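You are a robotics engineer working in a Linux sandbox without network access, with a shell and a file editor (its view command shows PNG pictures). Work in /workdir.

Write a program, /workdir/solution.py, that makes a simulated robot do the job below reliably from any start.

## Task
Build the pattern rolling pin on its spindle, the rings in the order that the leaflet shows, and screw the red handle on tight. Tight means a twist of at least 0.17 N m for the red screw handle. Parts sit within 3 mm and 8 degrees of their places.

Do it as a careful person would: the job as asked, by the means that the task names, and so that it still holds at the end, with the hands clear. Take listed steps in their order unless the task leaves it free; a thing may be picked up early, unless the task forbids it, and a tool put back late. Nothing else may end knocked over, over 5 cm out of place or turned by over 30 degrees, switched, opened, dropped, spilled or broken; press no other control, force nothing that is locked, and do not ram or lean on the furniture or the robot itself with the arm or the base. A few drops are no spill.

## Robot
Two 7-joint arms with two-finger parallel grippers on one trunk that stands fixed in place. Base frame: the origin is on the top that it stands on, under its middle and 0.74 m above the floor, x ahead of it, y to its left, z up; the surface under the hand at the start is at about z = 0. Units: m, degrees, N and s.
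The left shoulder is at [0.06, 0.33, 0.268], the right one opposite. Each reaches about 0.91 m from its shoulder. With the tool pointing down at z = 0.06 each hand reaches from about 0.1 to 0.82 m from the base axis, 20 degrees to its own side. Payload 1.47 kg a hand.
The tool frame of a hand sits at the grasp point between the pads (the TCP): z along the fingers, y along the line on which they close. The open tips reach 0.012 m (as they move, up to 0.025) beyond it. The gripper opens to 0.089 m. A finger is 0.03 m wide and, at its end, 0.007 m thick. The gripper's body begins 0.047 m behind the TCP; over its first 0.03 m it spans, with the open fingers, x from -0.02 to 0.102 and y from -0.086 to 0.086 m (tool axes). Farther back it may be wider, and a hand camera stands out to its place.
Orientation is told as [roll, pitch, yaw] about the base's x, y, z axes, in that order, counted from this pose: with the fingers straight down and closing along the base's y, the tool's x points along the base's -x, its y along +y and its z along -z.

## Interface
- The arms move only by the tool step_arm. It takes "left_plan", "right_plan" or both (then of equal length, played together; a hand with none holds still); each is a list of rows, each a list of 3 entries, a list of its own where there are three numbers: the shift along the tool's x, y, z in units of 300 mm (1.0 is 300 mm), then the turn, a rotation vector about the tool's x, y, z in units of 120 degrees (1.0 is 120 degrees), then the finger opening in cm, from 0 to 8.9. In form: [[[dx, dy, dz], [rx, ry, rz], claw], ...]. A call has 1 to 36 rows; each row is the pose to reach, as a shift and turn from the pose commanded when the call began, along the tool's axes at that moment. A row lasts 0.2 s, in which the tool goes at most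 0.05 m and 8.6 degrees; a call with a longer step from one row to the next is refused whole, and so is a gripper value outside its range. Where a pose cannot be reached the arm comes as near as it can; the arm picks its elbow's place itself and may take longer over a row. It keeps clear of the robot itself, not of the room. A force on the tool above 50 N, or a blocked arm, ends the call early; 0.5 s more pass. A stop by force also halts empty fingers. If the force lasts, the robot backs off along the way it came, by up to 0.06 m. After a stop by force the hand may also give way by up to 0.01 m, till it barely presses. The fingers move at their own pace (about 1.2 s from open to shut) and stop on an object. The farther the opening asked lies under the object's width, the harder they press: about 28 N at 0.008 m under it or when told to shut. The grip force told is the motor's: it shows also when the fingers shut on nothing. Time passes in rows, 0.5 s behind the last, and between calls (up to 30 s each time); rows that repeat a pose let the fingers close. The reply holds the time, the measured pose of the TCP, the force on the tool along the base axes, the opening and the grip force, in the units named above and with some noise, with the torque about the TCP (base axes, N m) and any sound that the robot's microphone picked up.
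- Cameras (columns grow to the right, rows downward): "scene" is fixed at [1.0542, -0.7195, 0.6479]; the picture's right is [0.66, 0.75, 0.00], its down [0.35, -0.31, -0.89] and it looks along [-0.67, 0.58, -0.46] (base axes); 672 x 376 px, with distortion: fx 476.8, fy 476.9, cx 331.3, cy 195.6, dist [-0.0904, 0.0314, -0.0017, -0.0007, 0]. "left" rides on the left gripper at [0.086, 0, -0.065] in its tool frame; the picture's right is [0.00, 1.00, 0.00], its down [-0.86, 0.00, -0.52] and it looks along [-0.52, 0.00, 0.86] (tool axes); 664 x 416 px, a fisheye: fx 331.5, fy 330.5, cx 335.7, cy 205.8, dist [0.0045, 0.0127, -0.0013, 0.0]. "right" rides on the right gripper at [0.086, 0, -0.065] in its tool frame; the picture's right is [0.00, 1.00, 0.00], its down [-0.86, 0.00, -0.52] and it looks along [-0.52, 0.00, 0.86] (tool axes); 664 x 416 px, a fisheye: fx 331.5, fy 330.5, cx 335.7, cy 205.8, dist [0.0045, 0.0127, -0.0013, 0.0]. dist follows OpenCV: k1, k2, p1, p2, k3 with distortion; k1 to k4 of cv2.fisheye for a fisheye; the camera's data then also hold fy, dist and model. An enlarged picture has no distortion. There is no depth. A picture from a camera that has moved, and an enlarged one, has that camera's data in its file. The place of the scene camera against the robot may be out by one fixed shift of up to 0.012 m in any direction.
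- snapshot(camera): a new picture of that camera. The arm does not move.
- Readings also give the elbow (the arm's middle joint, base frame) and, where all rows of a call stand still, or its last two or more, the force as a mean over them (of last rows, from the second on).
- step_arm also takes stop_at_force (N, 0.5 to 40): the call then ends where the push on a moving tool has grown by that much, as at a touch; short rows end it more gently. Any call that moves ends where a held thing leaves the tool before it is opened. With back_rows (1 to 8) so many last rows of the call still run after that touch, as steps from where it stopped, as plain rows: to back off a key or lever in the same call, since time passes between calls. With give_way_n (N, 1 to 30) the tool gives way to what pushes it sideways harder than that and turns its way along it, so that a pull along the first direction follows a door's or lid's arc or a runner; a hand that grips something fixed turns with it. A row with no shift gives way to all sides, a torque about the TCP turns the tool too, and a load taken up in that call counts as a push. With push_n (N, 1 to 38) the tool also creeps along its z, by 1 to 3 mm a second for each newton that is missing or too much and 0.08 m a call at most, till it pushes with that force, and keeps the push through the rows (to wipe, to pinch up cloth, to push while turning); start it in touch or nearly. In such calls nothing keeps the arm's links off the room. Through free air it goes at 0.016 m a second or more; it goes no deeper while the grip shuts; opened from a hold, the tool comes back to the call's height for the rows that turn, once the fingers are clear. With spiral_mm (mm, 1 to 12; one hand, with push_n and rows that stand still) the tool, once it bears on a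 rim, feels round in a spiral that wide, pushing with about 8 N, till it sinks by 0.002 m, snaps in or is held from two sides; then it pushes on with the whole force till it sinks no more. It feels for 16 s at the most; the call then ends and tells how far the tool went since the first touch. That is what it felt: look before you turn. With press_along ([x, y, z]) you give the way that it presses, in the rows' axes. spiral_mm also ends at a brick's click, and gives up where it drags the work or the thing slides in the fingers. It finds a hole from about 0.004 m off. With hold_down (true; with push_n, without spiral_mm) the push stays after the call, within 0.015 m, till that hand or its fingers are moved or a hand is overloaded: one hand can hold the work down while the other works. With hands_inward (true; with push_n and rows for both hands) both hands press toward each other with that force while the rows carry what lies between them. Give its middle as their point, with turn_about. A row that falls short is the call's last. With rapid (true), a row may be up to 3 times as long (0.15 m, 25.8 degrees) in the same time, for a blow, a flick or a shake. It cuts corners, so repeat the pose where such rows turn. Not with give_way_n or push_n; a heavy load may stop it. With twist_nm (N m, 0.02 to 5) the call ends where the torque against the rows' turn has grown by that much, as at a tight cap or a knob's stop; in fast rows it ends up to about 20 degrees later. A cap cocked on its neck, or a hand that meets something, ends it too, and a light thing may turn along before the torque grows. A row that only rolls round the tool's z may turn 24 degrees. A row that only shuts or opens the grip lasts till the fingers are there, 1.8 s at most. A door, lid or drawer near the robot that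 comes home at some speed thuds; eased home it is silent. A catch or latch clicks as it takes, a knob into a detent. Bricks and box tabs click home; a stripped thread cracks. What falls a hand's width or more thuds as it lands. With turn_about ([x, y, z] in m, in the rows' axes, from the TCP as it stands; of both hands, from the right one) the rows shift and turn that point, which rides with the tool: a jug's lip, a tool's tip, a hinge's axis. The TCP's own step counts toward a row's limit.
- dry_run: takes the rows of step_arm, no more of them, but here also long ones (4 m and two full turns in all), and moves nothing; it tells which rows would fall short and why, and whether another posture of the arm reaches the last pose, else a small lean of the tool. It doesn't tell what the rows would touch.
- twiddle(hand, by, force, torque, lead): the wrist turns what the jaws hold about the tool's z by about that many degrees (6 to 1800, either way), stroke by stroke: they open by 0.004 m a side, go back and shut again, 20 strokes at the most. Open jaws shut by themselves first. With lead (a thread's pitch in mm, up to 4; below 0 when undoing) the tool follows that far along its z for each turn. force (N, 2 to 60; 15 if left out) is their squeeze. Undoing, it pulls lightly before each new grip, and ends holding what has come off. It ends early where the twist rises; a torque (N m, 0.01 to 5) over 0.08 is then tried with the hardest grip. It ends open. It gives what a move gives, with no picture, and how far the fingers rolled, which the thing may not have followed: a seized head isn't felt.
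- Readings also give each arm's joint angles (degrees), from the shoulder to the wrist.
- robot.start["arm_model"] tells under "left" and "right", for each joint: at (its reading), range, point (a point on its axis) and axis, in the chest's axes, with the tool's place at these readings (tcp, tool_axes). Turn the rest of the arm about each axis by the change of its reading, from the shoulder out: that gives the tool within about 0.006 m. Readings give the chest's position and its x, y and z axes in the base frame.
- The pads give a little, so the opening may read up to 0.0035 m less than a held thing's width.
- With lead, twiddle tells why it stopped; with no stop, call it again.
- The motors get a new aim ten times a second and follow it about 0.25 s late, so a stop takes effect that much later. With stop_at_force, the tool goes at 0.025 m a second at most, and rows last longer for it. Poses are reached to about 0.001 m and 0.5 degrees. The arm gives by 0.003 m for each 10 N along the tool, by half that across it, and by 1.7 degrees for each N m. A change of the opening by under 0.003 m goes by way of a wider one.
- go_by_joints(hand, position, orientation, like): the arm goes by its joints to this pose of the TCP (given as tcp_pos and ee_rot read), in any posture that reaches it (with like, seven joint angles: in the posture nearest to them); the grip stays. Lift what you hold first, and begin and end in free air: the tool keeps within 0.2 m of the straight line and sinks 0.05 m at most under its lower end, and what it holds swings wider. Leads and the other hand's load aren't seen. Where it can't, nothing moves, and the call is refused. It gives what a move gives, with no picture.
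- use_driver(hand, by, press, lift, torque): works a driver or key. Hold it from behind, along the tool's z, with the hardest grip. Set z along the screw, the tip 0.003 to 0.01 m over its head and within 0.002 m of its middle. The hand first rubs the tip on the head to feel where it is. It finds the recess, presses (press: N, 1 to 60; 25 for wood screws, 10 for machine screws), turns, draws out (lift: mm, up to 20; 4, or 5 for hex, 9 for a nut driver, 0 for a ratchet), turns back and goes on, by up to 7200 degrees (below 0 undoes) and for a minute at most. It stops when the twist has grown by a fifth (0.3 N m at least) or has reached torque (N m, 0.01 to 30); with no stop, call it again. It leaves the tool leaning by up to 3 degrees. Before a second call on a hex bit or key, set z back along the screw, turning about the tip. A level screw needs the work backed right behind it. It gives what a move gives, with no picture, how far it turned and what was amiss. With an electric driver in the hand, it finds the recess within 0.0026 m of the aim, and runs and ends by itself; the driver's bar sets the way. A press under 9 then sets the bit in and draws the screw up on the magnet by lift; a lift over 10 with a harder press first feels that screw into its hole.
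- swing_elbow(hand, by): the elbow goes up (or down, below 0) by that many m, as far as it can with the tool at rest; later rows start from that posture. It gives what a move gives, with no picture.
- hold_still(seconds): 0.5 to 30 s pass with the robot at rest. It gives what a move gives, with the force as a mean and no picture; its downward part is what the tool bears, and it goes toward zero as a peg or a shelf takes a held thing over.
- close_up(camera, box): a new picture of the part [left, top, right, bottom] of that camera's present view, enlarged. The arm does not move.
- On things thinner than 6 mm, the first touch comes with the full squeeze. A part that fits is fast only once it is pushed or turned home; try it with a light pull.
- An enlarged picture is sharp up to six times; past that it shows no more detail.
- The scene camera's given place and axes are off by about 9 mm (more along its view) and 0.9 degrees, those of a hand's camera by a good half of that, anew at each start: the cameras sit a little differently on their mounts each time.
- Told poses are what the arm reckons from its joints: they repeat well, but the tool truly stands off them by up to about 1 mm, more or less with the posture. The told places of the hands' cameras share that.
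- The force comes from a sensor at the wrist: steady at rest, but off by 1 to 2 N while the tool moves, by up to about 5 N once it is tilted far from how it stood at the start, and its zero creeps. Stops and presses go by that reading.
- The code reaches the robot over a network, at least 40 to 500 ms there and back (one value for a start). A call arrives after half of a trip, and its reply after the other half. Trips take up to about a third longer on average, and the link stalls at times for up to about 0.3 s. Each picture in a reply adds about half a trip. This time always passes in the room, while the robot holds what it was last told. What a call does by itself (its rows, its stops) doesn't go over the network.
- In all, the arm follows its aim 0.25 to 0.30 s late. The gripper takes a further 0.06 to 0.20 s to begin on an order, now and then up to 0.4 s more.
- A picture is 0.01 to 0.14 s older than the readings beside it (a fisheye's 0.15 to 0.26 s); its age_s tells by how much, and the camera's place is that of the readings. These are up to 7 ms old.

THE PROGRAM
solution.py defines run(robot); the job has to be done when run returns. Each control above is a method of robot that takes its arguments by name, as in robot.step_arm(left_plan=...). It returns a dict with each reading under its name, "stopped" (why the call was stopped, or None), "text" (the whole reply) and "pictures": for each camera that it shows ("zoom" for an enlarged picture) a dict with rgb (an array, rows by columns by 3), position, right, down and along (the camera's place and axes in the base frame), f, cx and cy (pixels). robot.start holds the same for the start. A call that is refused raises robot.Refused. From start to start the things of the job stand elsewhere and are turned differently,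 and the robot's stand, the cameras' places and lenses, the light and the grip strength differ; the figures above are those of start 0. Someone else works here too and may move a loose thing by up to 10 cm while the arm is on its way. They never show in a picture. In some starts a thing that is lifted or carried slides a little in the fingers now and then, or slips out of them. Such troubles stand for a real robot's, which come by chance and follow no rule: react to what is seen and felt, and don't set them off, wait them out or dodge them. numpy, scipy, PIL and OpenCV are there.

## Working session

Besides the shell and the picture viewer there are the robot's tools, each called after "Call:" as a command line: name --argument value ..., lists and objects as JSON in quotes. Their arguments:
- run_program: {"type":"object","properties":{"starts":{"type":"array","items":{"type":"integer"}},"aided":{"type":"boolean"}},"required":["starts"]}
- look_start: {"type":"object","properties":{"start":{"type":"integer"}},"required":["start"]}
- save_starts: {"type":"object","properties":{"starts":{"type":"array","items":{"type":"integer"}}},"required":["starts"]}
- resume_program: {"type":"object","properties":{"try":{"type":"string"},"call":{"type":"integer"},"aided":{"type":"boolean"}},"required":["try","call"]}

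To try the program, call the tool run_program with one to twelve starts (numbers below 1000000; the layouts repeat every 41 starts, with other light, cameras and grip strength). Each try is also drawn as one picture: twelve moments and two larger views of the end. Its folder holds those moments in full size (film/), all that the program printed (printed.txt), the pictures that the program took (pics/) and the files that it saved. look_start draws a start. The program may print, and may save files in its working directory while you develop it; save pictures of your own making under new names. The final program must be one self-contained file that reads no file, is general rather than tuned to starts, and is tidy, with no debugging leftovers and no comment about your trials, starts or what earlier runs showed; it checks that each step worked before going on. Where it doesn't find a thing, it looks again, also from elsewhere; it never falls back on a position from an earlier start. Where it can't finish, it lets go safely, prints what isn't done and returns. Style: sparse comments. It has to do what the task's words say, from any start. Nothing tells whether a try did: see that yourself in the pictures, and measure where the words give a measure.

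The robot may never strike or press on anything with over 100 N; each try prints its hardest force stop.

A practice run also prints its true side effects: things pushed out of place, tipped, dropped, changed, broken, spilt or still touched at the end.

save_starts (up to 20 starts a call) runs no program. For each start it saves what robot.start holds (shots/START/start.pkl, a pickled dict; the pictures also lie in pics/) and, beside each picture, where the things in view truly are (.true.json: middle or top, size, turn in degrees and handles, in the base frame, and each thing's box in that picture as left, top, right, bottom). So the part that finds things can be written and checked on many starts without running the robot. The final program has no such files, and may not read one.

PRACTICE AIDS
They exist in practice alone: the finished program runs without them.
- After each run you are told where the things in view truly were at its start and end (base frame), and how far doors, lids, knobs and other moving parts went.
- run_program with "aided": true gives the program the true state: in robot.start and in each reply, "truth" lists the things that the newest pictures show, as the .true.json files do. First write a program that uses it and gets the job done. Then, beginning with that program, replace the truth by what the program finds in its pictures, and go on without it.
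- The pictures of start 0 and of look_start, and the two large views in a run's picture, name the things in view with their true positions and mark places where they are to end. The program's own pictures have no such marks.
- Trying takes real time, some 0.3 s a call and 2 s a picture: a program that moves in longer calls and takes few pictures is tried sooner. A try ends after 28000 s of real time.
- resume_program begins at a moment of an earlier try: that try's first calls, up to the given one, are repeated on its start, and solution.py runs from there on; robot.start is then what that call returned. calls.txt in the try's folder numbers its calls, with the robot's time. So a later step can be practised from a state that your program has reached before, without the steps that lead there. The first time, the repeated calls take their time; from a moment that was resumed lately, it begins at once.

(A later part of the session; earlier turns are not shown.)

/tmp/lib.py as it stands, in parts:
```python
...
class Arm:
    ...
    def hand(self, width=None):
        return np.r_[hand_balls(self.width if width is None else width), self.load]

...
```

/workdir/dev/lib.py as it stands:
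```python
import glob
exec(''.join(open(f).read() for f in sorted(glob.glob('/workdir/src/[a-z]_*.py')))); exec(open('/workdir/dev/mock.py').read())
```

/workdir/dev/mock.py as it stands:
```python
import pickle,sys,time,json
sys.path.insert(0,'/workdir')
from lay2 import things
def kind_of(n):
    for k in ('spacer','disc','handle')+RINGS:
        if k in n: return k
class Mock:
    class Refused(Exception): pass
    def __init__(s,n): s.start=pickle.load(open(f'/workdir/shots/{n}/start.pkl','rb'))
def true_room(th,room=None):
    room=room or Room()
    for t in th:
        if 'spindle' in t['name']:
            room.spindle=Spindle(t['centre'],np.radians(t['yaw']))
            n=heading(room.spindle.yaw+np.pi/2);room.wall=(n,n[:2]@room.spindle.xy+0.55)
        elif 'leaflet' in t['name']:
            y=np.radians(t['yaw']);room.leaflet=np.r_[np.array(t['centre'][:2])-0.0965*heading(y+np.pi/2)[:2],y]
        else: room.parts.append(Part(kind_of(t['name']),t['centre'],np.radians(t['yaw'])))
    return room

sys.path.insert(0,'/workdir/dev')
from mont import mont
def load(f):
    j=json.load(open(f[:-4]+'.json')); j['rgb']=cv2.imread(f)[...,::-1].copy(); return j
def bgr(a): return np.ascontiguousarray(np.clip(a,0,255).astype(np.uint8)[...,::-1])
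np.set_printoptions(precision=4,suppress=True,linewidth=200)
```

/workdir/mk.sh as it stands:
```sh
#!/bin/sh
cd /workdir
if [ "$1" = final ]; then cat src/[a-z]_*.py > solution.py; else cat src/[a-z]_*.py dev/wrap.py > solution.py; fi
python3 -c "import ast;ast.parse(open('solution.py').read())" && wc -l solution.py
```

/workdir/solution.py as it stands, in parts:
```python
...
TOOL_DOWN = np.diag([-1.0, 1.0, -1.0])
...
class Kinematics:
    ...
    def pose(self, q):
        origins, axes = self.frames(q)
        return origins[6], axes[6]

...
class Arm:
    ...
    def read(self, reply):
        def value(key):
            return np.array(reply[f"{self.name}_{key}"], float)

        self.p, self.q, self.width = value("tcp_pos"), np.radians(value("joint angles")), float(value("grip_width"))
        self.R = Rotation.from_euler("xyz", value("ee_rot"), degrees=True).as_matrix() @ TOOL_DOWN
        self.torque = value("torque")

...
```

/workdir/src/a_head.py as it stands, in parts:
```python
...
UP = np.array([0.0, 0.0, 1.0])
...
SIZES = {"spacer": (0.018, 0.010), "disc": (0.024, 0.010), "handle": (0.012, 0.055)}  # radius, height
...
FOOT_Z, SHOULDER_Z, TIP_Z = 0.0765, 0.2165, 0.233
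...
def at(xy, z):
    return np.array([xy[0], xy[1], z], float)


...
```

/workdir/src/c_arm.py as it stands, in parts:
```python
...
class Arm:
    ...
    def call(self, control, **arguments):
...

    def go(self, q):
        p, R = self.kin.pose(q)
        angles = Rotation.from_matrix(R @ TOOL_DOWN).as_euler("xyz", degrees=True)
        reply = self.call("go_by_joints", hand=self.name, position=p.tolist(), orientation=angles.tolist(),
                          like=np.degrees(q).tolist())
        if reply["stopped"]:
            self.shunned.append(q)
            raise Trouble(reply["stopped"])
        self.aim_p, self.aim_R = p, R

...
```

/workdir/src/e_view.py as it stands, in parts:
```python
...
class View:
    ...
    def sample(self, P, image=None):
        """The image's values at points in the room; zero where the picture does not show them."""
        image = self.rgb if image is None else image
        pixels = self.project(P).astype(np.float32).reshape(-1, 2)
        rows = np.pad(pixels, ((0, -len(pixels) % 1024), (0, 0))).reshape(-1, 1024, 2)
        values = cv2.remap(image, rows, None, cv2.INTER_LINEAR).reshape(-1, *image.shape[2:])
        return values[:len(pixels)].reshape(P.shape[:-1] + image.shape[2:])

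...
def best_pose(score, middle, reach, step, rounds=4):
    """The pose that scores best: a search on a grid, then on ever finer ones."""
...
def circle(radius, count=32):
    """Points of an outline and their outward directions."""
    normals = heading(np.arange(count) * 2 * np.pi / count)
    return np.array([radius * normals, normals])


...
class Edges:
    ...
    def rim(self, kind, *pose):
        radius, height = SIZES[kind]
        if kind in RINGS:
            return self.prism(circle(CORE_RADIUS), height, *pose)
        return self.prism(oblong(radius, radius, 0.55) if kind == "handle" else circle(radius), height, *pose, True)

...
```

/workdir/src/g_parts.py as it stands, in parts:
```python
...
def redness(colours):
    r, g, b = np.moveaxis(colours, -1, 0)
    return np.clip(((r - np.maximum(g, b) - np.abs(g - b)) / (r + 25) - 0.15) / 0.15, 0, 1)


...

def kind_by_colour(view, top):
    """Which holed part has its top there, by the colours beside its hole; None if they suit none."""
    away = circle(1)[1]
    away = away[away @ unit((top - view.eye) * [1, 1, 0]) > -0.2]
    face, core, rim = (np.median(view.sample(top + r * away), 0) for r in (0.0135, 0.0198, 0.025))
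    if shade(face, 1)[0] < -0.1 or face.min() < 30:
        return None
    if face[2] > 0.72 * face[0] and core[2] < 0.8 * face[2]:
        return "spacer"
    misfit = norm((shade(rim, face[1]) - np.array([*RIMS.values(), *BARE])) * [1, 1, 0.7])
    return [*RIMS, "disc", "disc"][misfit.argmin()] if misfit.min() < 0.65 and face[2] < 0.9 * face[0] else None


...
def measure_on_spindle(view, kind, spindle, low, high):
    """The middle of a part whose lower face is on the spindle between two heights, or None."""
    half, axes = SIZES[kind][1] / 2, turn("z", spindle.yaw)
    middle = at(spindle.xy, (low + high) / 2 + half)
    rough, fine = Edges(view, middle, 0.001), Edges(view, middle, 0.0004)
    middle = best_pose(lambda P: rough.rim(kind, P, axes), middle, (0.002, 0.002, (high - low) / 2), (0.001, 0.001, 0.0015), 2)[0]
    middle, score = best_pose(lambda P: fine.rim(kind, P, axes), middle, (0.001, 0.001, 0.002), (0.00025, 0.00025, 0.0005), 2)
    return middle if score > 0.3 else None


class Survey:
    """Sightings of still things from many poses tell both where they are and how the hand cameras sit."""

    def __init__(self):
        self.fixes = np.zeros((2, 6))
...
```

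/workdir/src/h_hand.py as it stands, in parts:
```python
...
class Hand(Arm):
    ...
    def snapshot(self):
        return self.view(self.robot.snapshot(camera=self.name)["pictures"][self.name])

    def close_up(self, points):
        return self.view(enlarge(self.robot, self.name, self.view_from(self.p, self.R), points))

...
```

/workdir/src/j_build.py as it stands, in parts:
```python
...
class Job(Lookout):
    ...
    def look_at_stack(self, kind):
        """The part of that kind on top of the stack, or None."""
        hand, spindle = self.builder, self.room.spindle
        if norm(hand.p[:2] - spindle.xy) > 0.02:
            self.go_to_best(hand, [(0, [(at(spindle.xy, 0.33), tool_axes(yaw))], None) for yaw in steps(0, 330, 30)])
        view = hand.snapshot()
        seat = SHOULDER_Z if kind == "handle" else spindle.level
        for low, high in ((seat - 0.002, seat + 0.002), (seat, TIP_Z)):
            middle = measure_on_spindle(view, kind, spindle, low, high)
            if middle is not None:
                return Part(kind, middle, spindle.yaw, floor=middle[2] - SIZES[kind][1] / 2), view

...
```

View /workdir/runs/012_start0/film.png

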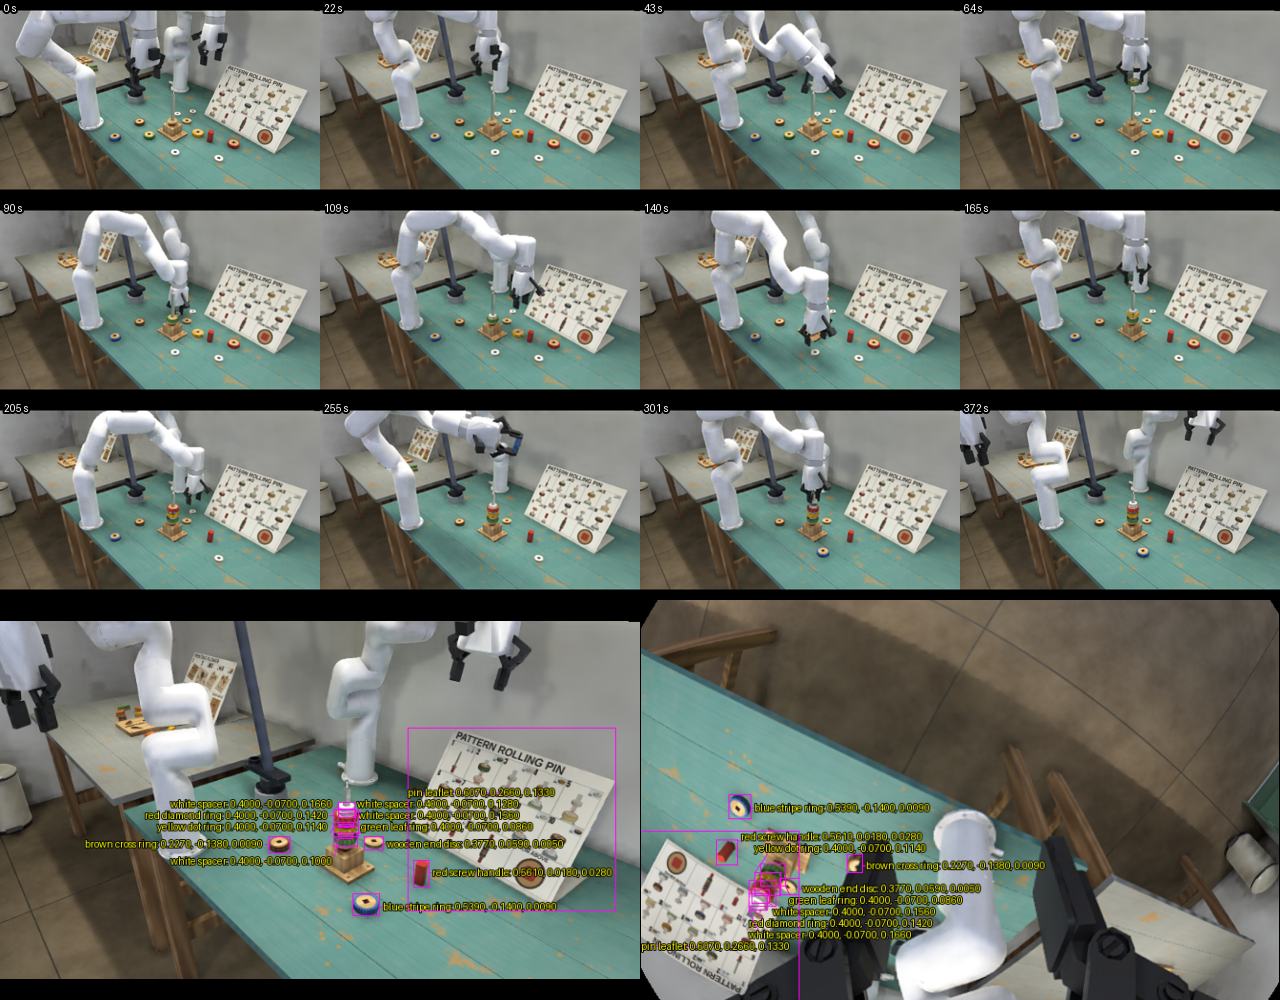

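```bash
cd /workdir && grep REFUSED runs/012_start0/dev.txt | cut -c1-520; python3 - <<'E'
import pickle,numpy as np
np.set_printoptions(precision=3,suppress=True,linewidth=200)
L=pickle.load(open('runs/012_start0/log.pkl','rb'))
for n in range(149,172):
    name,kw,r=L[n]
    print(n,name,np.round(kw.get('like',[])),np.round(r.get('right_joint angles',[])),r.get('right_tcp_pos'),r.get('clock'))
E
ls runs/012_start0/pics | head -100 | tr '\n' ' '; head -30 runs/012_start0/calls.txt | cut -c1-150
```

```text
#163 252s REFUSED go_by_joints it found no way there; nothing moved {'hand': 'right', 'position': [0.5272363218514448, -0.0743499431848886, 0.36181501026283686], 'orientation': [-62.81647904279615, -7.628625777544113, 136.0841904950078], 'like': [62.48407766111798, -21.051167858124387, -30.07298921822988, 135.37172710805908, 73.31214032401448, 9.5297325567977, 8.849999999999996]}
#165 255s REFUSED go_by_joints it found no way there; nothing moved {'hand': 'right', 'position': [0.5154655167245166, -0.014810604555588122, 0.5171554399286191], 'orientation': [-73.78218422929105, 18.951089817450235, 152.0336662524749], 'like': [65.5350525859582, -22.848822748810434, -26.9303852338356, 122.07777522862246, 61.8674321861496, 14.328766385420373, -5.15000000000001]}
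#165 255s REFUSED go_by_joints it found no way there; nothing moved {'hand': 'right', 'position': [0.5876169844489295, 0.01605417854796773, 0.4928518407723116], 'orientation': [-68.35246084346522, 30.451960963219896, 144.30455384243547], 'like': [75.16239408964574, -5.872534941820973, -35.932213614428946, 112.00467286942164, 56.705753380308344, 2.718052994059973, -3.3886827997796805]}
#166 258s REFUSED go_by_joints it found no way there; nothing moved {'hand': 'right', 'position': [0.6341473951272825, -0.0568693382591728, 0.3981624447173066], 'orientation': [-51.31165657883536, 39.04666865107923, 151.96336430935781], 'like': [43.033180335707165, -0.16893374621607227, -14.04242919554685, 115.69341707719639, 55.97301654665215, 6.520337783305119, -14.95698021355082]}
149 snapshot [] [] None None
150 go_by_joints [ 46. -15. -11. 127.  37.  40.  32.] [ 44. -15.  -9. 127.  38.  41.  32.] [0.4467, 0.0091, 0.3479] 231.5
151 go_by_joints [ 56. -21. -25. 136.  75.   9.  29.] [ 54. -20. -23. 136.  75.  10.  28.] [0.5295, -0.0836, 0.3655] 233.3
152 go_by_joints [ 67. -26. -38. 144. 112. -22.  25.] [ 66. -26. -37. 144. 112. -21.  25.] [0.4852, -0.2417, 0.2373] 235.0
153 go_by_joints [ 77. -31. -51. 153. 149. -53.  22.] [ 77. -32. -51. 153. 149. -53.  23.] [0.2532, -0.3044, 0.1335] 236.8
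154 go_by_joints [ 83. -23. -61. 156. 148. -40.  21.] [ 83. -23. -61. 156. 148. -40.  21.] [0.2539, -0.3044, 0.0832] 238.1
155 step_arm [] [ 83. -23. -61. 156. 148. -40.  21.] [0.2538, -0.3043, 0.0833] 239.1
156 step_arm [] [ 83. -23. -61. 156. 148. -40.  21.] [0.2539, -0.3043, 0.0833] 240.5
157 snapshot [] [] None None
158 step_arm [] [ 83. -23. -61. 156. 148. -40.  21.] [0.253, -0.3036, 0.083] 242.0
159 step_arm [] [113. -15. -93. 158. 145. -26.  24.] [0.253, -0.3038, 0.0236] 245.2
160 step_arm [] [112. -15. -93. 158. 145. -26.  24.] [0.2531, -0.3038, 0.0237] 247.1
161 step_arm [] [ 84. -24. -61. 156. 147. -41.  23.] [0.2537, -0.3031, 0.0829] 248.5
162 go_by_joints [ 78. -32. -52. 153. 148. -53.  24.] [ 77. -31. -51. 152. 150. -52.  22.] [0.2542, -0.3028, 0.133] 249.8
163 go_by_joints [ 70. -27. -41. 144. 111. -22.  16.] [ 71. -26. -41. 144. 112. -22.  15.] [0.4852, -0.2322, 0.2341] 251.6
164 go_by_joints [ 84. -36. -45. 126. 125. -43.  -4.] [ 85. -36. -46. 126. 125. -44.  -4.] [0.4852, -0.2322, 0.3349] 253.4
165 go_by_joints [ 75. -29. -36. 124.  94. -14.  -5.] [ 75. -29. -36. 124.  95. -14.  -6.] [0.5613, -0.1478, 0.4796] 255.1
166 go_by_joints [ 53. -10. -21. 115.  84. -12. -21.] [ 52. -10. -19. 116.  82. -12. -19.] [0.6178, -0.1334, 0.4914] 257.5
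167 go_by_joints [ 42.  -4.  -2. 112.  62.  -9. -19.] [ 46.  -4.  -6. 112.  62.  -9. -20.] [0.5967, -0.0088, 0.5108] 259.3
168 go_by_joints [ 32.   2.  16. 109.  41.  -6. -19.] [ 48.   2.   0. 108.  46.  -6. -23.] [0.5548, 0.109, 0.4998] 260.7
169 go_by_joints [ 27.  11.   7. 113.  21.  19. -11.] [ 27.  11.   8. 113.  20.  19. -10.] [0.5903, 0.0385, 0.2748] 262.2
170 go_by_joints [ 22.  20.  -1. 117.   0.  44.  -3.] [ 24.  20.  -3. 116.   1.  44.  -4.] [0.5408, -0.1385, 0.0841] 264.5
171 step_arm [] [ 24.  20.  -3. 117.   1.  44.  -4.] [0.5409, -0.1401, 0.0838] 266.3
000_left.json 000_left.png 000_right.json 000_right.png 000_scene.json 000_scene.png 008_right.json 008_right.png 010_zoom.json 010_zoom.png 011_zoom.json 011_zoom.png 012_zoom.json 012_zoom.png 013_zoom.json 013_zoom.png 014_zoom.json 014_zoom.png 015_zoom.json 015_zoom.png 016_zoom.json 016_zoom.png 017_zoom.json 017_zoom.png 018_zoom.json 018_zoom.png 019_zoom.json 019_zoom.png 023_right.json 023_right.png 024_zoom.json 024_zoom.png 025_zoom.json 025_zoom.png 027_zoom.json 027_zoom.png 032_right.json 032_right.png 033_zoom.json 033_zoom.png 037_right.json 037_right.png 038_zoom.json 038_zoom.png 043_zoom.json 043_zoom.png 044_zoom.json 044_zoom.png 051_right.json 051_right.png 062_zoom.json 062_zoom.png 068_right.json 068_right.png 074_right.json 074_right.png 085_zoom.json 085_zoom.png 091_right.json 091_right.png 098_right.json 098_right.png 108_zoom.json 108_zoom.png 114_right.json 114_right.png 120_right.json 120_right.png 129_zoom.json 129_zoom.png 136_right.json 136_right.png 141_right.json 141_right.png 142_zoom.json 142_zoom.png 153_zoom.json 153_zoom.png 159_right.json 159_right.png 165_right.json 165_right.png 174_zoom.json 174_zoom.png 180_right.json 180_right.png 188_right.json 188_right.png 215_right.json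 215_right.png 220_right.json 220_right.png 229_zoom.json 229_zoom.png 235_right.json 235_right.png 238_right.json 238_right.png 241_right.json 241_right.png 1 3.1 s go_by_joints
2 4.6 s go_by_joints
3 6.4 s step_arm
4 8.3 s go_by_joints
5 10.1 s go_by_joints
6 11.1 s step_arm
7 11.4 s snapshot
8 12.2 s close_up
9 12.7 s close_up
10 13.2 s close_up
11 13.7 s close_up
12 14.2 s close_up
13 14.7 s close_up
14 15.2 s close_up
15 15.6 s close_up
16 16.1 s close_up
17 16.6 s close_up
18 19.5 s go_by_joints
19 20.6 s step_arm
20 20.9 s snapshot
21 21.6 s close_up
22 22.1 s close_up
23 22.6 s close_up
24 26.2 s go_by_joints
25 29.4 s go_by_joints
26 30.4 s step_arm
27 30.7 s snapshot
28 31.6 s close_up
29 35.0 s go_by_joints
30 36.0 s step_arm
```

```bash
cd /workdir && grep -n -E "^(16[0-9]|17[0-2]) " runs/012_start0/calls.txt; cat > /tmp/probe.py <<'E'

def run(robot):
    np.set_printoptions(precision=3,suppress=True,linewidth=200)
    S=pickle.loads(BLOB)
    kin=Kinematics(S['arm_model']['right'],S['chest position'])
    def go(q,like=True):
        p,R=kin.pose(np.radians(q))
        a=Rotation.from_matrix(R@TOOL_DOWN).as_euler('xyz',degrees=True)
        try:
            r=robot.go_by_joints(hand='right',position=p.tolist(),orientation=a.tolist(),**({'like':list(map(float,q))} if like else {}))
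            print('ok',np.round(q),np.round(r['right_joint angles']),r['stopped'],'tilt',np.degrees(np.arccos(-R[2,2])).round());return True
        except robot.Refused as e:
            print('NO',np.round(q),str(e)[:30],'tilt',np.degrees(np.arccos(-R[2,2])).round());return False
    q0=np.array([70,-27,-41,144,111,-22,16.]);q1=np.array([62.5,-21,-30,135.4,73.3,9.5,8.85])
    print(robot.start['right_joint angles'],robot.start['right_grip_width'])
    go(q1); 
    for s in (.25,.5,.75,1): go(q0+(q1-q0)*s)
    go(q0)
    go(q1+[0,0,0,0,0,0,20]); go(q0)
    go(q1+[0,0,0,0,0,0,-40]); go(q0)
    go(q1,False)
    go([40,-10,-10,120,0,50,0]);go(q0)
E
python3 - <<'E'
import pickle,glob
S=pickle.load(open('/workdir/shots/0/start.pkl','rb'))
blob=pickle.dumps({k:S[k] for k in('arm_model','chest position')})
src=''.join(open(f).read() for f in sorted(glob.glob('/workdir/src/[a-c]_*.py')))
open('/workdir/solution.py','w').write(src+'\nimport pickle\nBLOB=%r\n'%blob+open('/tmp/probe.py').read())
E
```

```text
160:160 247.1 s step_arm
161:161 248.5 s step_arm
162:162 249.8 s go_by_joints
163:163 251.6 s go_by_joints
164:164 253.4 s go_by_joints
165:165 255.1 s go_by_joints
166:166 257.5 s go_by_joints
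167:167 259.3 s go_by_joints
168:168 260.7 s go_by_joints
169:169 262.2 s go_by_joints
170:170 264.5 s go_by_joints
171:171 266.3 s step_arm
172:172 270.0 s step_arm
```

Call:
resume_program --try "012_start0" --call 163

```text
start 0: the program ran to its end; ended at 267 s after 13 calls; force stops 0; side effects: pp blue is still touched; picture: runs/013_start0/film.png
truly, at the start (base frame, m): green leaf ring middle [0.349, -0.172, 0.009], turned 146.0 degrees; white spacer middle [0.331, 0.157, 0.005], turned 89.0 degrees; yellow dot ring middle [0.491, 0.014, 0.009], turned -90.0 degrees; white spacer middle [0.517, -0.164, 0.005], turned -156.0 degrees; red diamond ring middle [0.652, 0.073, 0.009], turned 160.0 degrees; white spacer middle [0.294, 0.073, 0.005], turned -77.0 degrees; blue stripe ring middle [0.254, -0.303, 0.009], turned -106.0 degrees; white spacer middle [0.665, -0.054, 0.005], turned -64.0 degrees; brown cross ring middle [0.227, -0.138, 0.009], turned -100.0 degrees; wooden end disc middle [0.377, 0.059, 0.005], turned -117.0 degrees; red screw handle middle [0.561, 0.018, 0.028], turned -75.0 degrees; square spindle middle [0.4, -0.07, 0.123], turned 0.0 degrees; pin leaflet middle [0.607, 0.266, 0.133], turned -4.0 degrees
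truly, at the end (base frame, m): green leaf ring middle [0.4, -0.07, 0.086], turned 179.0 degrees; white spacer middle [0.4, -0.07, 0.156], turned 90.0 degrees; yellow dot ring middle [0.4, -0.07, 0.114], turned -88.0 degrees; white spacer middle [0.4, -0.07, 0.128], turned -178.0 degrees; red diamond ring middle [0.4, -0.07, 0.142], turned -178.0 degrees; white spacer middle [0.4, -0.07, 0.1], turned -91.0 degrees; blue stripe ring middle [0.5, -0.075, 0.3], turned 78.0 degrees; white spacer middle [0.665, -0.054, 0.005], turned -64.0 degrees; brown cross ring middle [0.227, -0.138, 0.009], turned -100.0 degrees; wooden end disc middle [0.377, 0.059, 0.005], turned -117.0 degrees; red screw handle middle [0.561, 0.018, 0.028], turned -75.0 degrees; square spindle middle [0.4, -0.07, 0.123], turned 0.0 degrees; pin leaflet middle [0.607, 0.266, 0.133], turned -4.0 degrees
[70.6, -26.5, -41.0, 143.6, 112.0, -21.9, 14.7] 0.0548
NO [ 62. -21. -30. 135.  73.  10.   9.] it found no way there; nothing tilt 63.0
ok [ 68. -26. -38. 142. 102. -14.  14.] [ 68. -25. -38. 141. 103. -14.  12.] None tilt 54.0
ok [ 66. -24. -36. 140.  92.  -6.  12.] [ 67. -24. -36. 139.  93.  -7.  11.] None tilt 59.0
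ok [ 64. -22. -33. 138.  83.   2.  11.] [ 65. -23. -33. 138.  82.   2.  11.] None tilt 63.0
ok [ 62. -21. -30. 135.  73.  10.   9.] [ 64. -21. -31. 136.  72.   9.  10.] None tilt 63.0
NO [ 70. -27. -41. 144. 111. -22.  16.] it found no way there; nothing tilt 46.0
ok [ 62. -21. -30. 135.  73.  10.  29.] [ 61. -21. -29. 135.  74.  10.  28.] None tilt 63.0
NO [ 70. -27. -41. 144. 111. -22.  16.] it found no way there; nothing tilt 46.0
ok [ 62. -21. -30. 135.  73.  10. -31.] [ 62. -21. -30. 136.  72.  10. -30.] None tilt 63.0
NO [ 70. -27. -41. 144. 111. -22.  16.] it found no way there; nothing tilt 46.0
ok [ 62. -21. -30. 135.  73.  10.   9.] [ 26. -18.   1. 134.  84.  21.   4.] None tilt 63.0
ok [ 40 -10 -10 120   0  50   0] [ 39. -10.  -9. 120.   0.  50.   0.] None tilt 20.0
NO [ 70. -27. -41. 144. 111. -22.  16.] it found no way there; nothing tilt 46.0
```

```bash
cd /workdir && python3 - <<'E'
exec(open('dev/lib.py').read())
L=pickle.load(open('runs/012_start0/log.pkl','rb'))
fs=sorted(glob.glob('runs/012_start0/pics/*_right.png'))
out=[]
for f in fs:
    p=load(f)
    if abs(p['position'][2]-0.348)<0.01 and np.hypot(p['position'][0]-.4,p['position'][1]+.07)<0.1:
        out.append(cv2.resize(bgr(p['rgb'])[0:260,200:470],None,fx=1.5,fy=1.5)); print(f,p['position'])
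for f in sorted(glob.glob('runs/012_start0/pics/*_zoom.png')):
    p=load(f)
    if abs(p['position'][2]-0.333)<0.01 and np.hypot(p['position'][0]-.4,p['position'][1]+.07)<0.1:
        print(f,p['rgb'].shape);out.append(cv2.resize(bgr(p['rgb']),(405,390)))
while len(out)%4: out.append(out[0]*0)
cv2.imwrite('pics/m.png',np.vstack([np.hstack(out[i:i+4]) for i in range(0,len(out),4)]))
E
```

```text
runs/012_start0/pics/068_right.png [0.4675, -0.1256, 0.3476]
runs/012_start0/pics/091_right.png [0.4757, -0.1136, 0.3467]
runs/012_start0/pics/114_right.png [0.485, -0.067, 0.3475]
runs/012_start0/pics/136_right.png [0.4741, -0.1139, 0.3473]
runs/012_start0/pics/159_right.png [0.4842, -0.0845, 0.3471]
runs/012_start0/pics/180_right.png [0.4847, -0.0675, 0.3479]
runs/012_start0/pics/235_right.png [0.484, -0.0833, 0.3474]
```

View /workdir/pics/m.png

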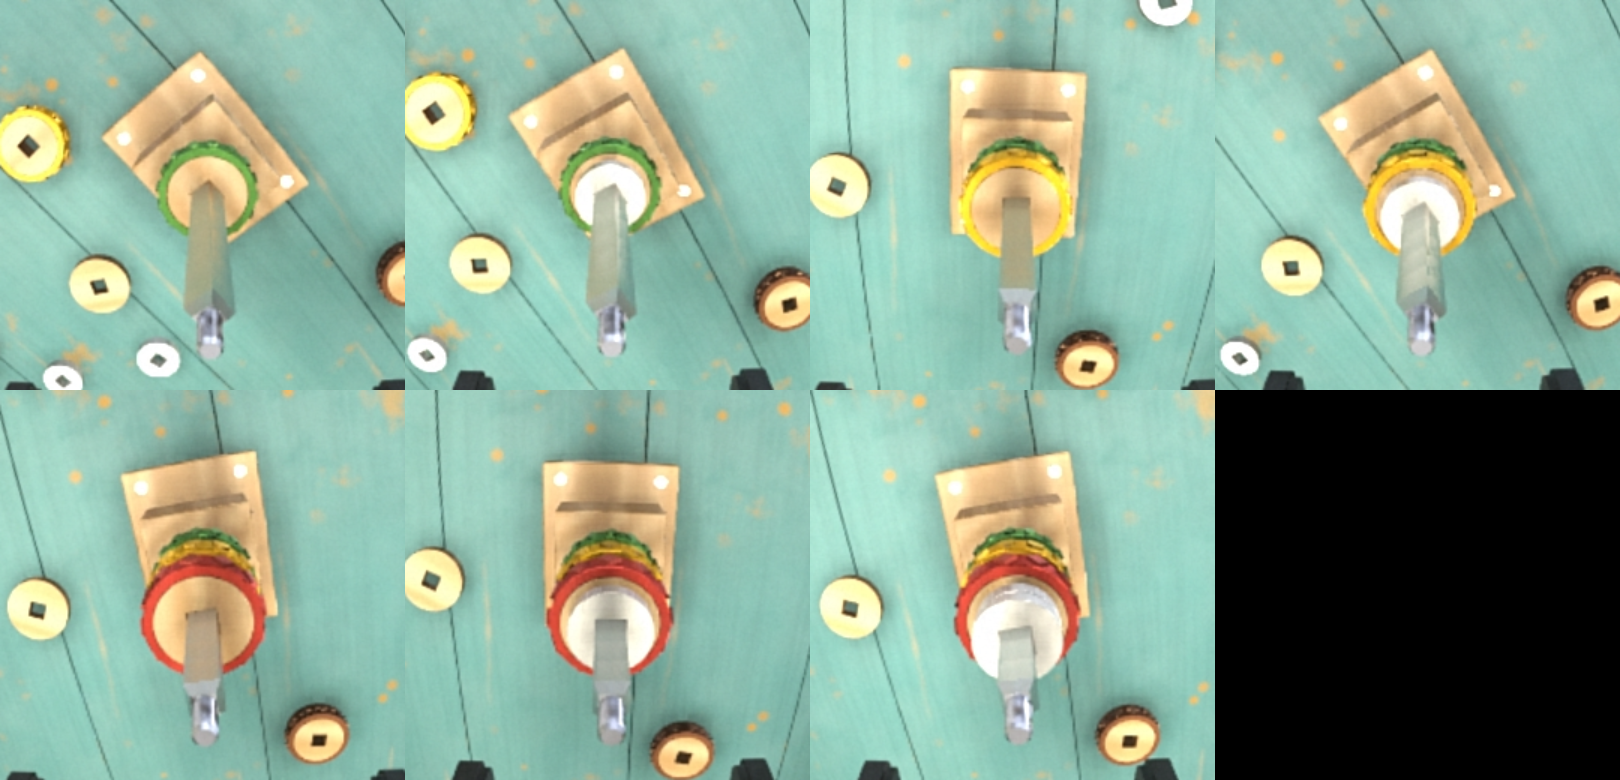

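```bash
cd /workdir && python3 - <<'E'
import re
def sub(f,a,b):
    s=open(f).read(); assert s.count(a)==1,(f,a,s.count(a)); open(f,'w').write(s.replace(a,b))
sub('src/c_arm.py','''    def go(self, q):
        p, R = self.kin.pose(q)
        angles = Rotation.from_matrix(R @ TOOL_DOWN).as_euler("xyz", degrees=True)
        reply = self.call("go_by_joints", hand=self.name, position=p.tolist(), orientation=angles.tolist(),
                          like=np.degrees(q).tolist())
''','''    def go(self, q, halvings=2):
        p, R = self.kin.pose(q)
        angles = Rotation.from_matrix(R @ TOOL_DOWN).as_euler("xyz", degrees=True)
        try:
            reply = self.call("go_by_joints", hand=self.name, position=p.tolist(), orientation=angles.tolist(),
                              like=np.degrees(q).tolist())
        except Refusal:
            if not halvings:
                raise
            self.go((self.q + q) / 2, halvings - 1)
            return self.go(q, halvings - 1)
''')
sub('src/g_parts.py','def kind_by_colour(view, top):','def kind_by_colour(view, top, rim_radius=0.025):')
sub('src/g_parts.py','(0.0135, 0.0198, 0.025))','(0.0135, 0.0198, rim_radius))')
sub('src/g_parts.py','''    middle, score = best_pose(lambda P: fine.rim(kind, P, axes), middle, (0.001, 0.001, 0.002), (0.00025, 0.00025, 0.0005), 2)
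    return middle if score > 0.3 else None
''','''    middle, score = best_pose(lambda P: fine.rim(kind, P, axes), middle, (0.001, 0.001, 0.002), (0.00025, 0.00025, 0.0005), 2)
    top = middle + half * UP
    if kind == "handle":
        suits = redness(np.median(view.sample(top + circle(0.008)[0]), 0)) > 0.5
    else:
        suits = kind_by_colour(view, top, 0.0227) == kind
    return middle if score > 0.3 and suits else None
''')
sub('src/j_build.py','''        view = hand.snapshot()
        seat = SHOULDER_Z if kind == "handle" else spindle.level
''','''        seat = SHOULDER_Z if kind == "handle" else spindle.level
        view = hand.close_up(np.array([at(spindle.xy, z) + circle(0.04, 8)[0] for z in (seat, TIP_Z + SIZES[kind][1])]).reshape(-1, 3))
''')
E
./mk.sh; python3 - <<'E'
import pickle
L=pickle.load(open('/workdir/runs/012_start0/log.pkl','rb'))
print([k for k in L[54][2]]); print(L[54][2].get('sound'),L[55][2].get('sound'))
E
```

```text
1515 solution.py
['stopped', 'clock', 'left_tcp_pos', 'left_ee_rot', 'left_contact_force', 'left_mean force', 'left_torque', 'left_grip_width', 'left_grip_force', 'left_joint angles', 'left_elbow', 'right_tcp_pos', 'right_ee_rot', 'right_contact_force', 'right_mean force', 'right_torque', 'right_grip_width', 'right_grip_force', 'right_joint angles', 'right_elbow', "right joints allow a turn about the tool's z of", 'chest position', 'chest axes', 'truth', 'pictures']
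None None
```

Call:
run_program --starts '[0,10]' --aided true

```text
start 0: the program ran to its end; ended at 623 s after 298 calls; force stops 4, the hardest at 78 N; side effects: pp spindle tipped; pp disc is still touched; pp handle is still touched; picture: runs/014_start0/film.png
truly, at the start (base frame, m): green leaf ring middle [0.349, -0.172, 0.009], turned 146.0 degrees; white spacer middle [0.331, 0.157, 0.005], turned 89.0 degrees; yellow dot ring middle [0.491, 0.014, 0.009], turned -90.0 degrees; white spacer middle [0.517, -0.164, 0.005], turned -156.0 degrees; red diamond ring middle [0.652, 0.073, 0.009], turned 160.0 degrees; white spacer middle [0.294, 0.073, 0.005], turned -77.0 degrees; blue stripe ring middle [0.254, -0.303, 0.009], turned -106.0 degrees; white spacer middle [0.665, -0.054, 0.005], turned -64.0 degrees; brown cross ring middle [0.227, -0.138, 0.009], turned -100.0 degrees; wooden end disc middle [0.377, 0.059, 0.005], turned -117.0 degrees; red screw handle middle [0.561, 0.018, 0.028], turned -75.0 degrees; square spindle middle [0.4, -0.07, 0.123], turned 0.0 degrees; pin leaflet middle [0.607, 0.266, 0.133], turned -4.0 degrees
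truly, at the end (base frame, m): green leaf ring middle [0.556, 0.01, 0.037], turned -104.0 degrees; white spacer middle [0.495, 0.035, 0.059], turned -147.0 degrees; yellow dot ring middle [0.531, 0.019, 0.046], turned 28.0 degrees; white spacer middle [0.519, 0.025, 0.05], turned -104.0 degrees; red diamond ring middle [0.507, 0.03, 0.054], turned -104.0 degrees; white spacer middle [0.544, 0.015, 0.041], turned 34.0 degrees; blue stripe ring middle [0.482, 0.04, 0.063], turned -147.0 degrees; white spacer middle [0.47, 0.045, 0.068], turned 33.0 degrees; brown cross ring middle [0.458, 0.05, 0.072], turned 33.0 degrees; wooden end disc middle [0.446, 0.055, 0.076], turned 32.0 degrees; red screw handle middle [0.417, 0.066, 0.087], turned -27.0 degrees; square spindle middle [0.524, 0.022, 0.048], turned 76.0 degrees; pin leaflet middle [0.607, 0.266, 0.133], turned -4.0 degrees
The leaflet's order: green, spacer, yellow, spacer, red, spacer, blue, spacer, brown, disc, handle
The handle part: it does not sit in the fingers as it should.
The handle part: stopped (right hand): the force on the tool passed its limit at 78 N (the readings are from after the stop); the commanded pose is now the measured one.
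The handle part: stopped (right hand): the force on the tool passed its limit at 74 N (the readings are from after the stop); the commanded pose is now the measured one.
The handle part: stopped (right hand): the force on the tool passed its limit at 56 N (the readings are from after the stop); the commanded pose is now the measured one.
The handle part: stopped (right hand): the force on the tool passed its limit at 58 N (the readings are from after the stop); the commanded pose is now the measured one.
The handle part: it is no longer where it was.
The handle part: it is no longer where it was.
The handle part: there is no free spot for it.
The handle part: there is no free spot for it.
The handle part: there is no free spot for it.
The handle part: there is no free spot for it.
Not done: the handle part could not be fitted. Not fitted: handle.
Letting go: there is no free spot for it.

start 10: the program ran to its end; ended at 67 s after 64 calls; force stops 0; side effects: none; picture: runs/014_start10/film.png
truly, at the start (base frame, m): green leaf ring middle [0.425, 0.079, 0.009], turned -100.0 degrees; white spacer middle [0.391, 0.347, 0.005], turned -55.0 degrees; yellow dot ring middle [0.407, 0.229, 0.009], turned -167.0 degrees; white spacer middle [0.011, 0.09, 0.005], turned 26.0 degrees; red diamond ring middle [0.109, 0.184, 0.009], turned 74.0 degrees; white spacer middle [0.284, 0.32, 0.005], turned 30.0 degrees; blue stripe ring middle [0.284, 0.405, 0.009], turned -133.0 degrees; white spacer middle [0.239, 0.043, 0.005], turned 103.0 degrees; brown cross ring middle [0.224, -0.107, 0.009], turned -133.0 degrees; wooden end disc middle [0.103, 0.097, 0.005], turned 116.0 degrees; red screw handle middle [0.45, 0.0, 0.028], turned -57.0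 degrees; pin leaflet middle [0.605, -0.053, 0.133], turned -83.0 degrees; square spindle middle [0.23, 0.2, 0.123], turned -90.0 degrees
truly, at the end (base frame, m): green leaf ring middle [0.23, 0.2, 0.086], turned 180.0 degrees; white spacer middle [0.391, 0.347, 0.005], turned -55.0 degrees; yellow dot ring middle [0.407, 0.229, 0.009], turned -167.0 degrees; white spacer middle [0.011, 0.09, 0.005], turned 26.0 degrees; red diamond ring middle [0.109, 0.184, 0.009], turned 74.0 degrees; white spacer middle [0.284, 0.32, 0.005], turned 30.0 degrees; blue stripe ring middle [0.284, 0.405, 0.009], turned -133.0 degrees; white spacer middle [0.239, 0.043, 0.005], turned 103.0 degrees; brown cross ring middle [0.224, -0.107, 0.009], turned -133.0 degrees; wooden end disc middle [0.103, 0.097, 0.005], turned 116.0 degrees; red screw handle middle [0.45, 0.0, 0.028], turned -57.0 degrees; square spindle middle [0.23, 0.2, 0.123], turned -90.0 degrees
Looking at the spindle: the right arm reaches none of the poses.
The leaflet's order: green, spacer, yellow, spacer, red, spacer, blue, spacer, brown, disc, handle
The green part: the right arm falls short.
The green part: the right arm falls short.
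The green part: the right arm falls short.
The green part: the right arm falls short.
The green part: the right arm falls short.
The green part: the right arm falls short.
The green part: the right arm falls short.
The green part: the right arm falls short.
The green part: the right arm falls short.
The green part: the right arm falls short.
The green part: the right arm falls short.
The green part: the right arm falls short.
Not done: the green part could not be fitted. Not fitted: green, yellow, red, blue, brown, spacer, spacer, spacer, spacer, disc, handle.
Letting go: the right arm falls short.
```

```bash
cd /workdir; grep -v -E "like off" runs/014_start0/dev.txt | cut -c1-200 | tail -n +36 | head -70; echo; cut -c1-200 runs/014_start10/dev.txt | head -30
```

```text
#145 226s lowered to 0.1643 level 0.1505 [ 0.3993 -0.071 ]
#148 230s stack spacer ('0.1498', 'err [-1.4 -1.3 -1.2] yaw 0.3 truetilt 0')
#148 230s GRASP right blue [ 0.2539 -0.3039] cost 3.4 [36.  0.] 0.0 [ 82. -22. -61. 155. 149. -40.  12.]
#156 241s observe right [ 0.25 -0.3   0.08] seen 2 known 5 worst 1.0 brown fix [ 0.1  3.2  2.3 -6.4 -2.5  7.2]
#162 253s REFUSED go_by_joints it found no way there; nothing moved {'hand': 'right', 'position': [0.5304636271036267, -0.08029797989030764, 0.3633228118962599], 'orientation': [-63.09748751865751, -0
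#168 260s hold blue moved [-0.7  0.3 -0. ] [-0.  -0.   2.5] err [-0.2 -0.5 -0.2] yaw -0.2 truetilt 0
#170 267s lowered to 0.1661 level 0.1605 [ 0.3993 -0.0711]
#173 271s stack blue ('0.1600', 'err [-0.3 -1.3 -1. ] yaw 0.3 truetilt 0')
#173 271s GRASP right spacer [ 0.6646 -0.0552] cost 1.6 [213.   0.] 0.0 [25. 47. -0. 72.  0. 61. -9.]
#179 279s observe right [ 0.66 -0.06  0.09] seen 1 known 4 worst 1.1 spacer fix [-0.1  3.2  2.2 -6.3 -2.1  7. ]
#187 293s hold spacer moved [-0.3  0.2  0. ] [0.  0.  0.8] err [-0.5 -1.  -0.1] yaw -0.6 truetilt 0
#189 299s lowered to 0.1782 level 0.1785 [ 0.3993 -0.071 ]
#192 302s stack spacer ('0.1777', 'err [-0.8 -1.1 -0.3] yaw 0.3 truetilt 0')
#192 302s GRASP right brown [ 0.2263 -0.1387] cost 1.0 [187.   0.] 0.0 [ 49. -29.  -0. 171.  -0.  38.  42.]
#198 311s observe right [ 0.23 -0.14  0.08] seen 1 known 3 worst 0.9 brown fix [-0.   3.3  2.3 -6.1 -2.2  7. ]
#206 324s hold brown moved [0.  0.8 0. ] [ 0.  -0.   1.7] err [-0.7 -0.3 -0.3] yaw -0.5 truetilt 0
#208 329s lowered to 0.1883 level 0.1885 [ 0.3994 -0.071 ]
#211 332s stack brown ('0.1883', 'err [-0.7 -1.3  0.3] yaw 0.3 truetilt 0')
#211 332s GRASP right disc [0.3761 0.0587] cost 1.2 [211.   0.] 0.0 [ 74.  19. -24. 120.  11.  43.  12.]
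#217 340s observe right [0.38 0.06 0.08] seen 1 known 2 worst 0.8 disc fix [-0.   3.3  2.3 -6.  -2.2  7. ]
#226 354s hold disc moved [-0.   0.2 -0. ] [-0.  -0.  -2.3] err [-0.4 -1.  -0.1] yaw -1.4 truetilt 0
#228 358s lowered to 0.2059 level 0.2065 [ 0.3993 -0.0711]
#231 362s stack disc ('0.2048', 'err [-0.5 -1.6 -1.2] yaw -1.7 truetilt 0')
#231 362s GRASP right handle [0.5609 0.018 ] cost 1.1 [193.   0.] 0.0 [36. 34. -1. 90.  1. 56. 21.]
#236 368s observe right [0.56 0.02 0.11] seen 1 known 1 worst 0.6 handle fix [-0.2  3.3  2.3 -5.9 -1.9  7. ]
#245 382s hold handle moved [-0.2  1.3  0. ] [0. 0. 0.] err [-0.6 -0.7  0.3] yaw 0.5 truetilt 0
#247 386s    step_arm {'stopped': "stopped in row 4 (right hand): the force on the tool changed by as much as was asked; the commanded pose now lies on the row's line, as far along as the tool
#247 386s lowered to 0.2242 level 0.2165 [ 0.3994 -0.071 ]
#248 448s    twiddle {'fingers rolled': 900.0, 'strokes': 7}
#249 513s    twiddle {'fingers rolled': 900.0, 'strokes': 7}
#250 556s    twiddle {'stopped': 'the twist at the wrist rose to the torque asked for', 'fingers rolled': 385.0, 'strokes': 5}
#255 562s twist True [ 0.3997 -0.0709  0.265 ]
#259 567s stack handle ('0.2243', 'err [1.5 3.3 7.8] yaw 31.3 truetilt 0')
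#263 573s check_hold TROUBLE it does not sit in the fingers as it should
#266 578s    go_by_joints {'stopped': 'stopped (right hand): the force on the tool passed its limit at 78 N (the readings are from after the stop); the commanded pose is now the measured one', 'st
#266 578s set_down TROUBLE stopped (right hand): the force on the tool passed its limit at 78 N (the readings are from after the stop); the commanded pose is now the measured one
#267 580s    go_by_joints {'stopped': 'stopped (right hand): the force on the tool passed its limit at 74 N (the readings are from after the stop); the commanded pose is now the measured one', 'st
#267 580s set_down TROUBLE stopped (right hand): the force on the tool passed its limit at 74 N (the readings are from after the stop); the commanded pose is now the measured one
#268 582s    go_by_joints {'stopped': 'stopped (right hand): the force on the tool passed its limit at 56 N (the readings are from after the stop); the commanded pose is now the measured one', 'st
#268 582s set_down TROUBLE stopped (right hand): the force on the tool passed its limit at 56 N (the readings are from after the stop); the commanded pose is now the measured one
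#269 583s    go_by_joints {'stopped': 'stopped (right hand): the force on the tool passed its limit at 58 N (the readings are from after the stop); the commanded pose is now the measured one', 'st
#269 583s set_down TROUBLE stopped (right hand): the force on the tool passed its limit at 58 N (the readings are from after the stop); the commanded pose is now the measured one
#270 585s    go_by_joints {'stops so far': '4, the hardest at 78 N'}
#271 587s    go_by_joints {'stops so far': '4, the hardest at 78 N'}
#272 588s    go_by_joints {'stops so far': '4, the hardest at 78 N'}
#273 589s    step_arm {'stops so far': '4, the hardest at 78 N'}
#274 592s    step_arm {'stopped': "stopped in row 7 (right hand): the force on the tool changed by as much as was asked; the commanded pose now lies on the row's line, as far along as the tool
#275 594s    step_arm {'stops so far': '4, the hardest at 78 N'}
#276 596s    step_arm {'stops so far': '4, the hardest at 78 N'}
#276 596s set down [0.42 0.06]
#277 597s    go_by_joints {'stops so far': '4, the hardest at 78 N'}
#278 599s    go_by_joints {'stops so far': '4, the hardest at 78 N'}
#279 600s    step_arm {'stops so far': '4, the hardest at 78 N'}
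#280 600s stack handle None
#280 600s GRASP right handle [0.42 0.06] cost 1.0 [370.   0.] 0.0 [  42.   20.    5.  112.   -2.   48. -141.]
#281 602s    go_by_joints {'stops so far': '4, the hardest at 78 N'}
#282 603s    go_by_joints {'stops so far': '4, the hardest at 78 N'}
#283 604s    step_arm {'stops so far': '4, the hardest at 78 N'}
#284 606s    step_arm {'stops so far': '4, the hardest at 78 N'}
#285 606s observe right [0.42 0.06 0.11] seen 1 known 1 worst 17.7 handle fix [-0.2  3.3  2.3 -5.9 -1.9  7. ]
#285 606s grasp TROUBLE it is no longer where it was
#285 606s GRASP right handle [0.4261 0.0693] cost 1.4 [-25.   0.] 0 [  48.   24.   -1.  110.    0.   46. -108.]
#286 608s    go_by_joints {'stops so far': '4, the hardest at 78 N'}
#287 609s    step_arm {'stops so far': '4, the hardest at 78 N'}
#288 610s    step_arm {'stops so far': '4, the hardest at 78 N'}
#289 610s observe right [0.43 0.07 0.09] seen 1 known 1 worst 16.3 handle fix [-0.2  3.3  2.3 -5.9 -1.9  7. ]
#289 610s grasp TROUBLE it is no longer where it was
#289 610s GRASP right handle [0.4228 0.0644] cost 1.4 [-24.   0.] 0 [  46.   23.    1.  112.   -1.   45. -108.]
#290 612s    go_by_joints {'stops so far': '4, the hardest at 78 N'}
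#291 613s    step_arm {'stops so far': '4, the hardest at 78 N'}

#0 0s bearings [ 0.5116 -0.0636 -1.4383] (array([1.    , 0.0016, 0.    ]), np.float64(0.7742027992689936)) right [0.35 0.  ]
#15 6s observe right [ 0.34 -0.    0.46] seen 10 known 10 worst 7.3 blue fix [0. 0. 0. 0. 0. 0.]
#20 15s observe right [0.25 0.16 0.31] seen 8 known 11 worst 5.7 blue fix [-0.5  0.4  1.1 -0.9  0.   0.2]
#24 19s observe right [0.25 0.25 0.31] seen 9 known 11 worst 3.5 handle fix [ 0.9 -1.5  2.5 -3.4 -1.3 -2.1]
#30 26s observe right [0.23 0.15 0.31] seen 8 known 11 worst 4.1 spacer fix [ 1.  -1.6  2.9 -3.3 -1.4 -1.9]
#31 26s spindle [0.2292 0.2017] 90.5 right (array([1.    , 0.0016, 0.    ]), np.float64(0.774280964215255))
#35 33s order ['green', 'spacer', 'yellow', 'spacer', 'red', 'spacer', 'blue', 'spacer', 'brown', 'disc', 'handle']
#35 33s GRASP right green [0.4258 0.0819] cost 1.3 [332.   0.] 0.0 [  45.   25.    4.  108.   -2.   46. -102.]
#40 38s observe right [0.43 0.08 0.08] seen 2 known 11 worst 2.3 yellow fix [ 2.6 -1.1  2.7 -1.8 -5.9  1. ]
#48 49s hold green moved [-0.2  1.2 -0.8] [ 0.  -0.4 -2. ] err [1.1 0.5 0.4] yaw 0.3 truetilt 0
#50 55s lowered to 0.1672 level 0.0765 [0.2292 0.2016]
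#52 57s    step_arm {'right hand out of reach, approached as far as the arm can': 'row 1 (row 1: the arm would meet the other arm; short by 0.022 m and 0.0 degrees)'}
#52 57s thread TROUBLE the right arm falls short
#53 58s    step_arm {'right hand out of reach, approached as far as the arm can': 'row 1 (row 1: the arm would meet the other arm; short by 0.023 m and 0.0 degrees)'}
#54 59s    step_arm {'right hand out of reach, approached as far as the arm can': 'row 1 (row 1: the arm would meet the other arm; short by 0.023 m and 0.0 degrees)'}
#55 60s    step_arm {'right hand out of reach, approached as far as the arm can': 'row 1 (row 1: the arm would meet the other arm; short by 0.023 m and 0.0 degrees)'}
#56 60s    step_arm {'right hand out of reach, approached as far as the arm can': 'row 1 (row 1: the arm would meet the other arm; short by 0.023 m and 0.0 degrees)'}
#57 61s    step_arm {'right hand out of reach, approached as far as the arm can': 'row 1 (row 1: the arm would meet the other arm; short by 0.023 m and 0.0 degrees)'}
#58 62s    step_arm {'right hand out of reach, approached as far as the arm can': 'row 1 (row 1: the arm would meet the other arm; short by 0.023 m and 0.0 degrees)'}
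#59 63s    step_arm {'right hand out of reach, approached as far as the arm can': 'row 1 (row 1: the arm would meet the other arm; short by 0.023 m and 0.0 degrees)'}
#60 64s    step_arm {'right hand out of reach, approached as far as the arm can': 'row 1 (row 1: the arm would meet the other arm; short by 0.023 m and 0.0 degrees)'}
#61 64s    step_arm {'right hand out of reach, approached as far as the arm can': 'row 1 (row 1: the arm would meet the other arm; short by 0.023 m and 0.0 degrees)'}
#62 65s    step_arm {'right hand out of reach, approached as far as the arm can': 'row 1 (row 1: the arm would meet the other arm; short by 0.023 m and 0.0 degrees)'}
#63 66s    step_arm {'right hand out of reach, approached as far as the arm can': 'row 1 (row 1: the arm would meet the other arm; short by 0.023 m and 0.0 degrees)'}
#64 67s    step_arm {'right hand out of reach, approached as far as the arm can': 'row 1 (row 1: the arm would meet the other arm; short by 0.023 m and 0.0 degrees)'}
#64 67s cpu 5
```

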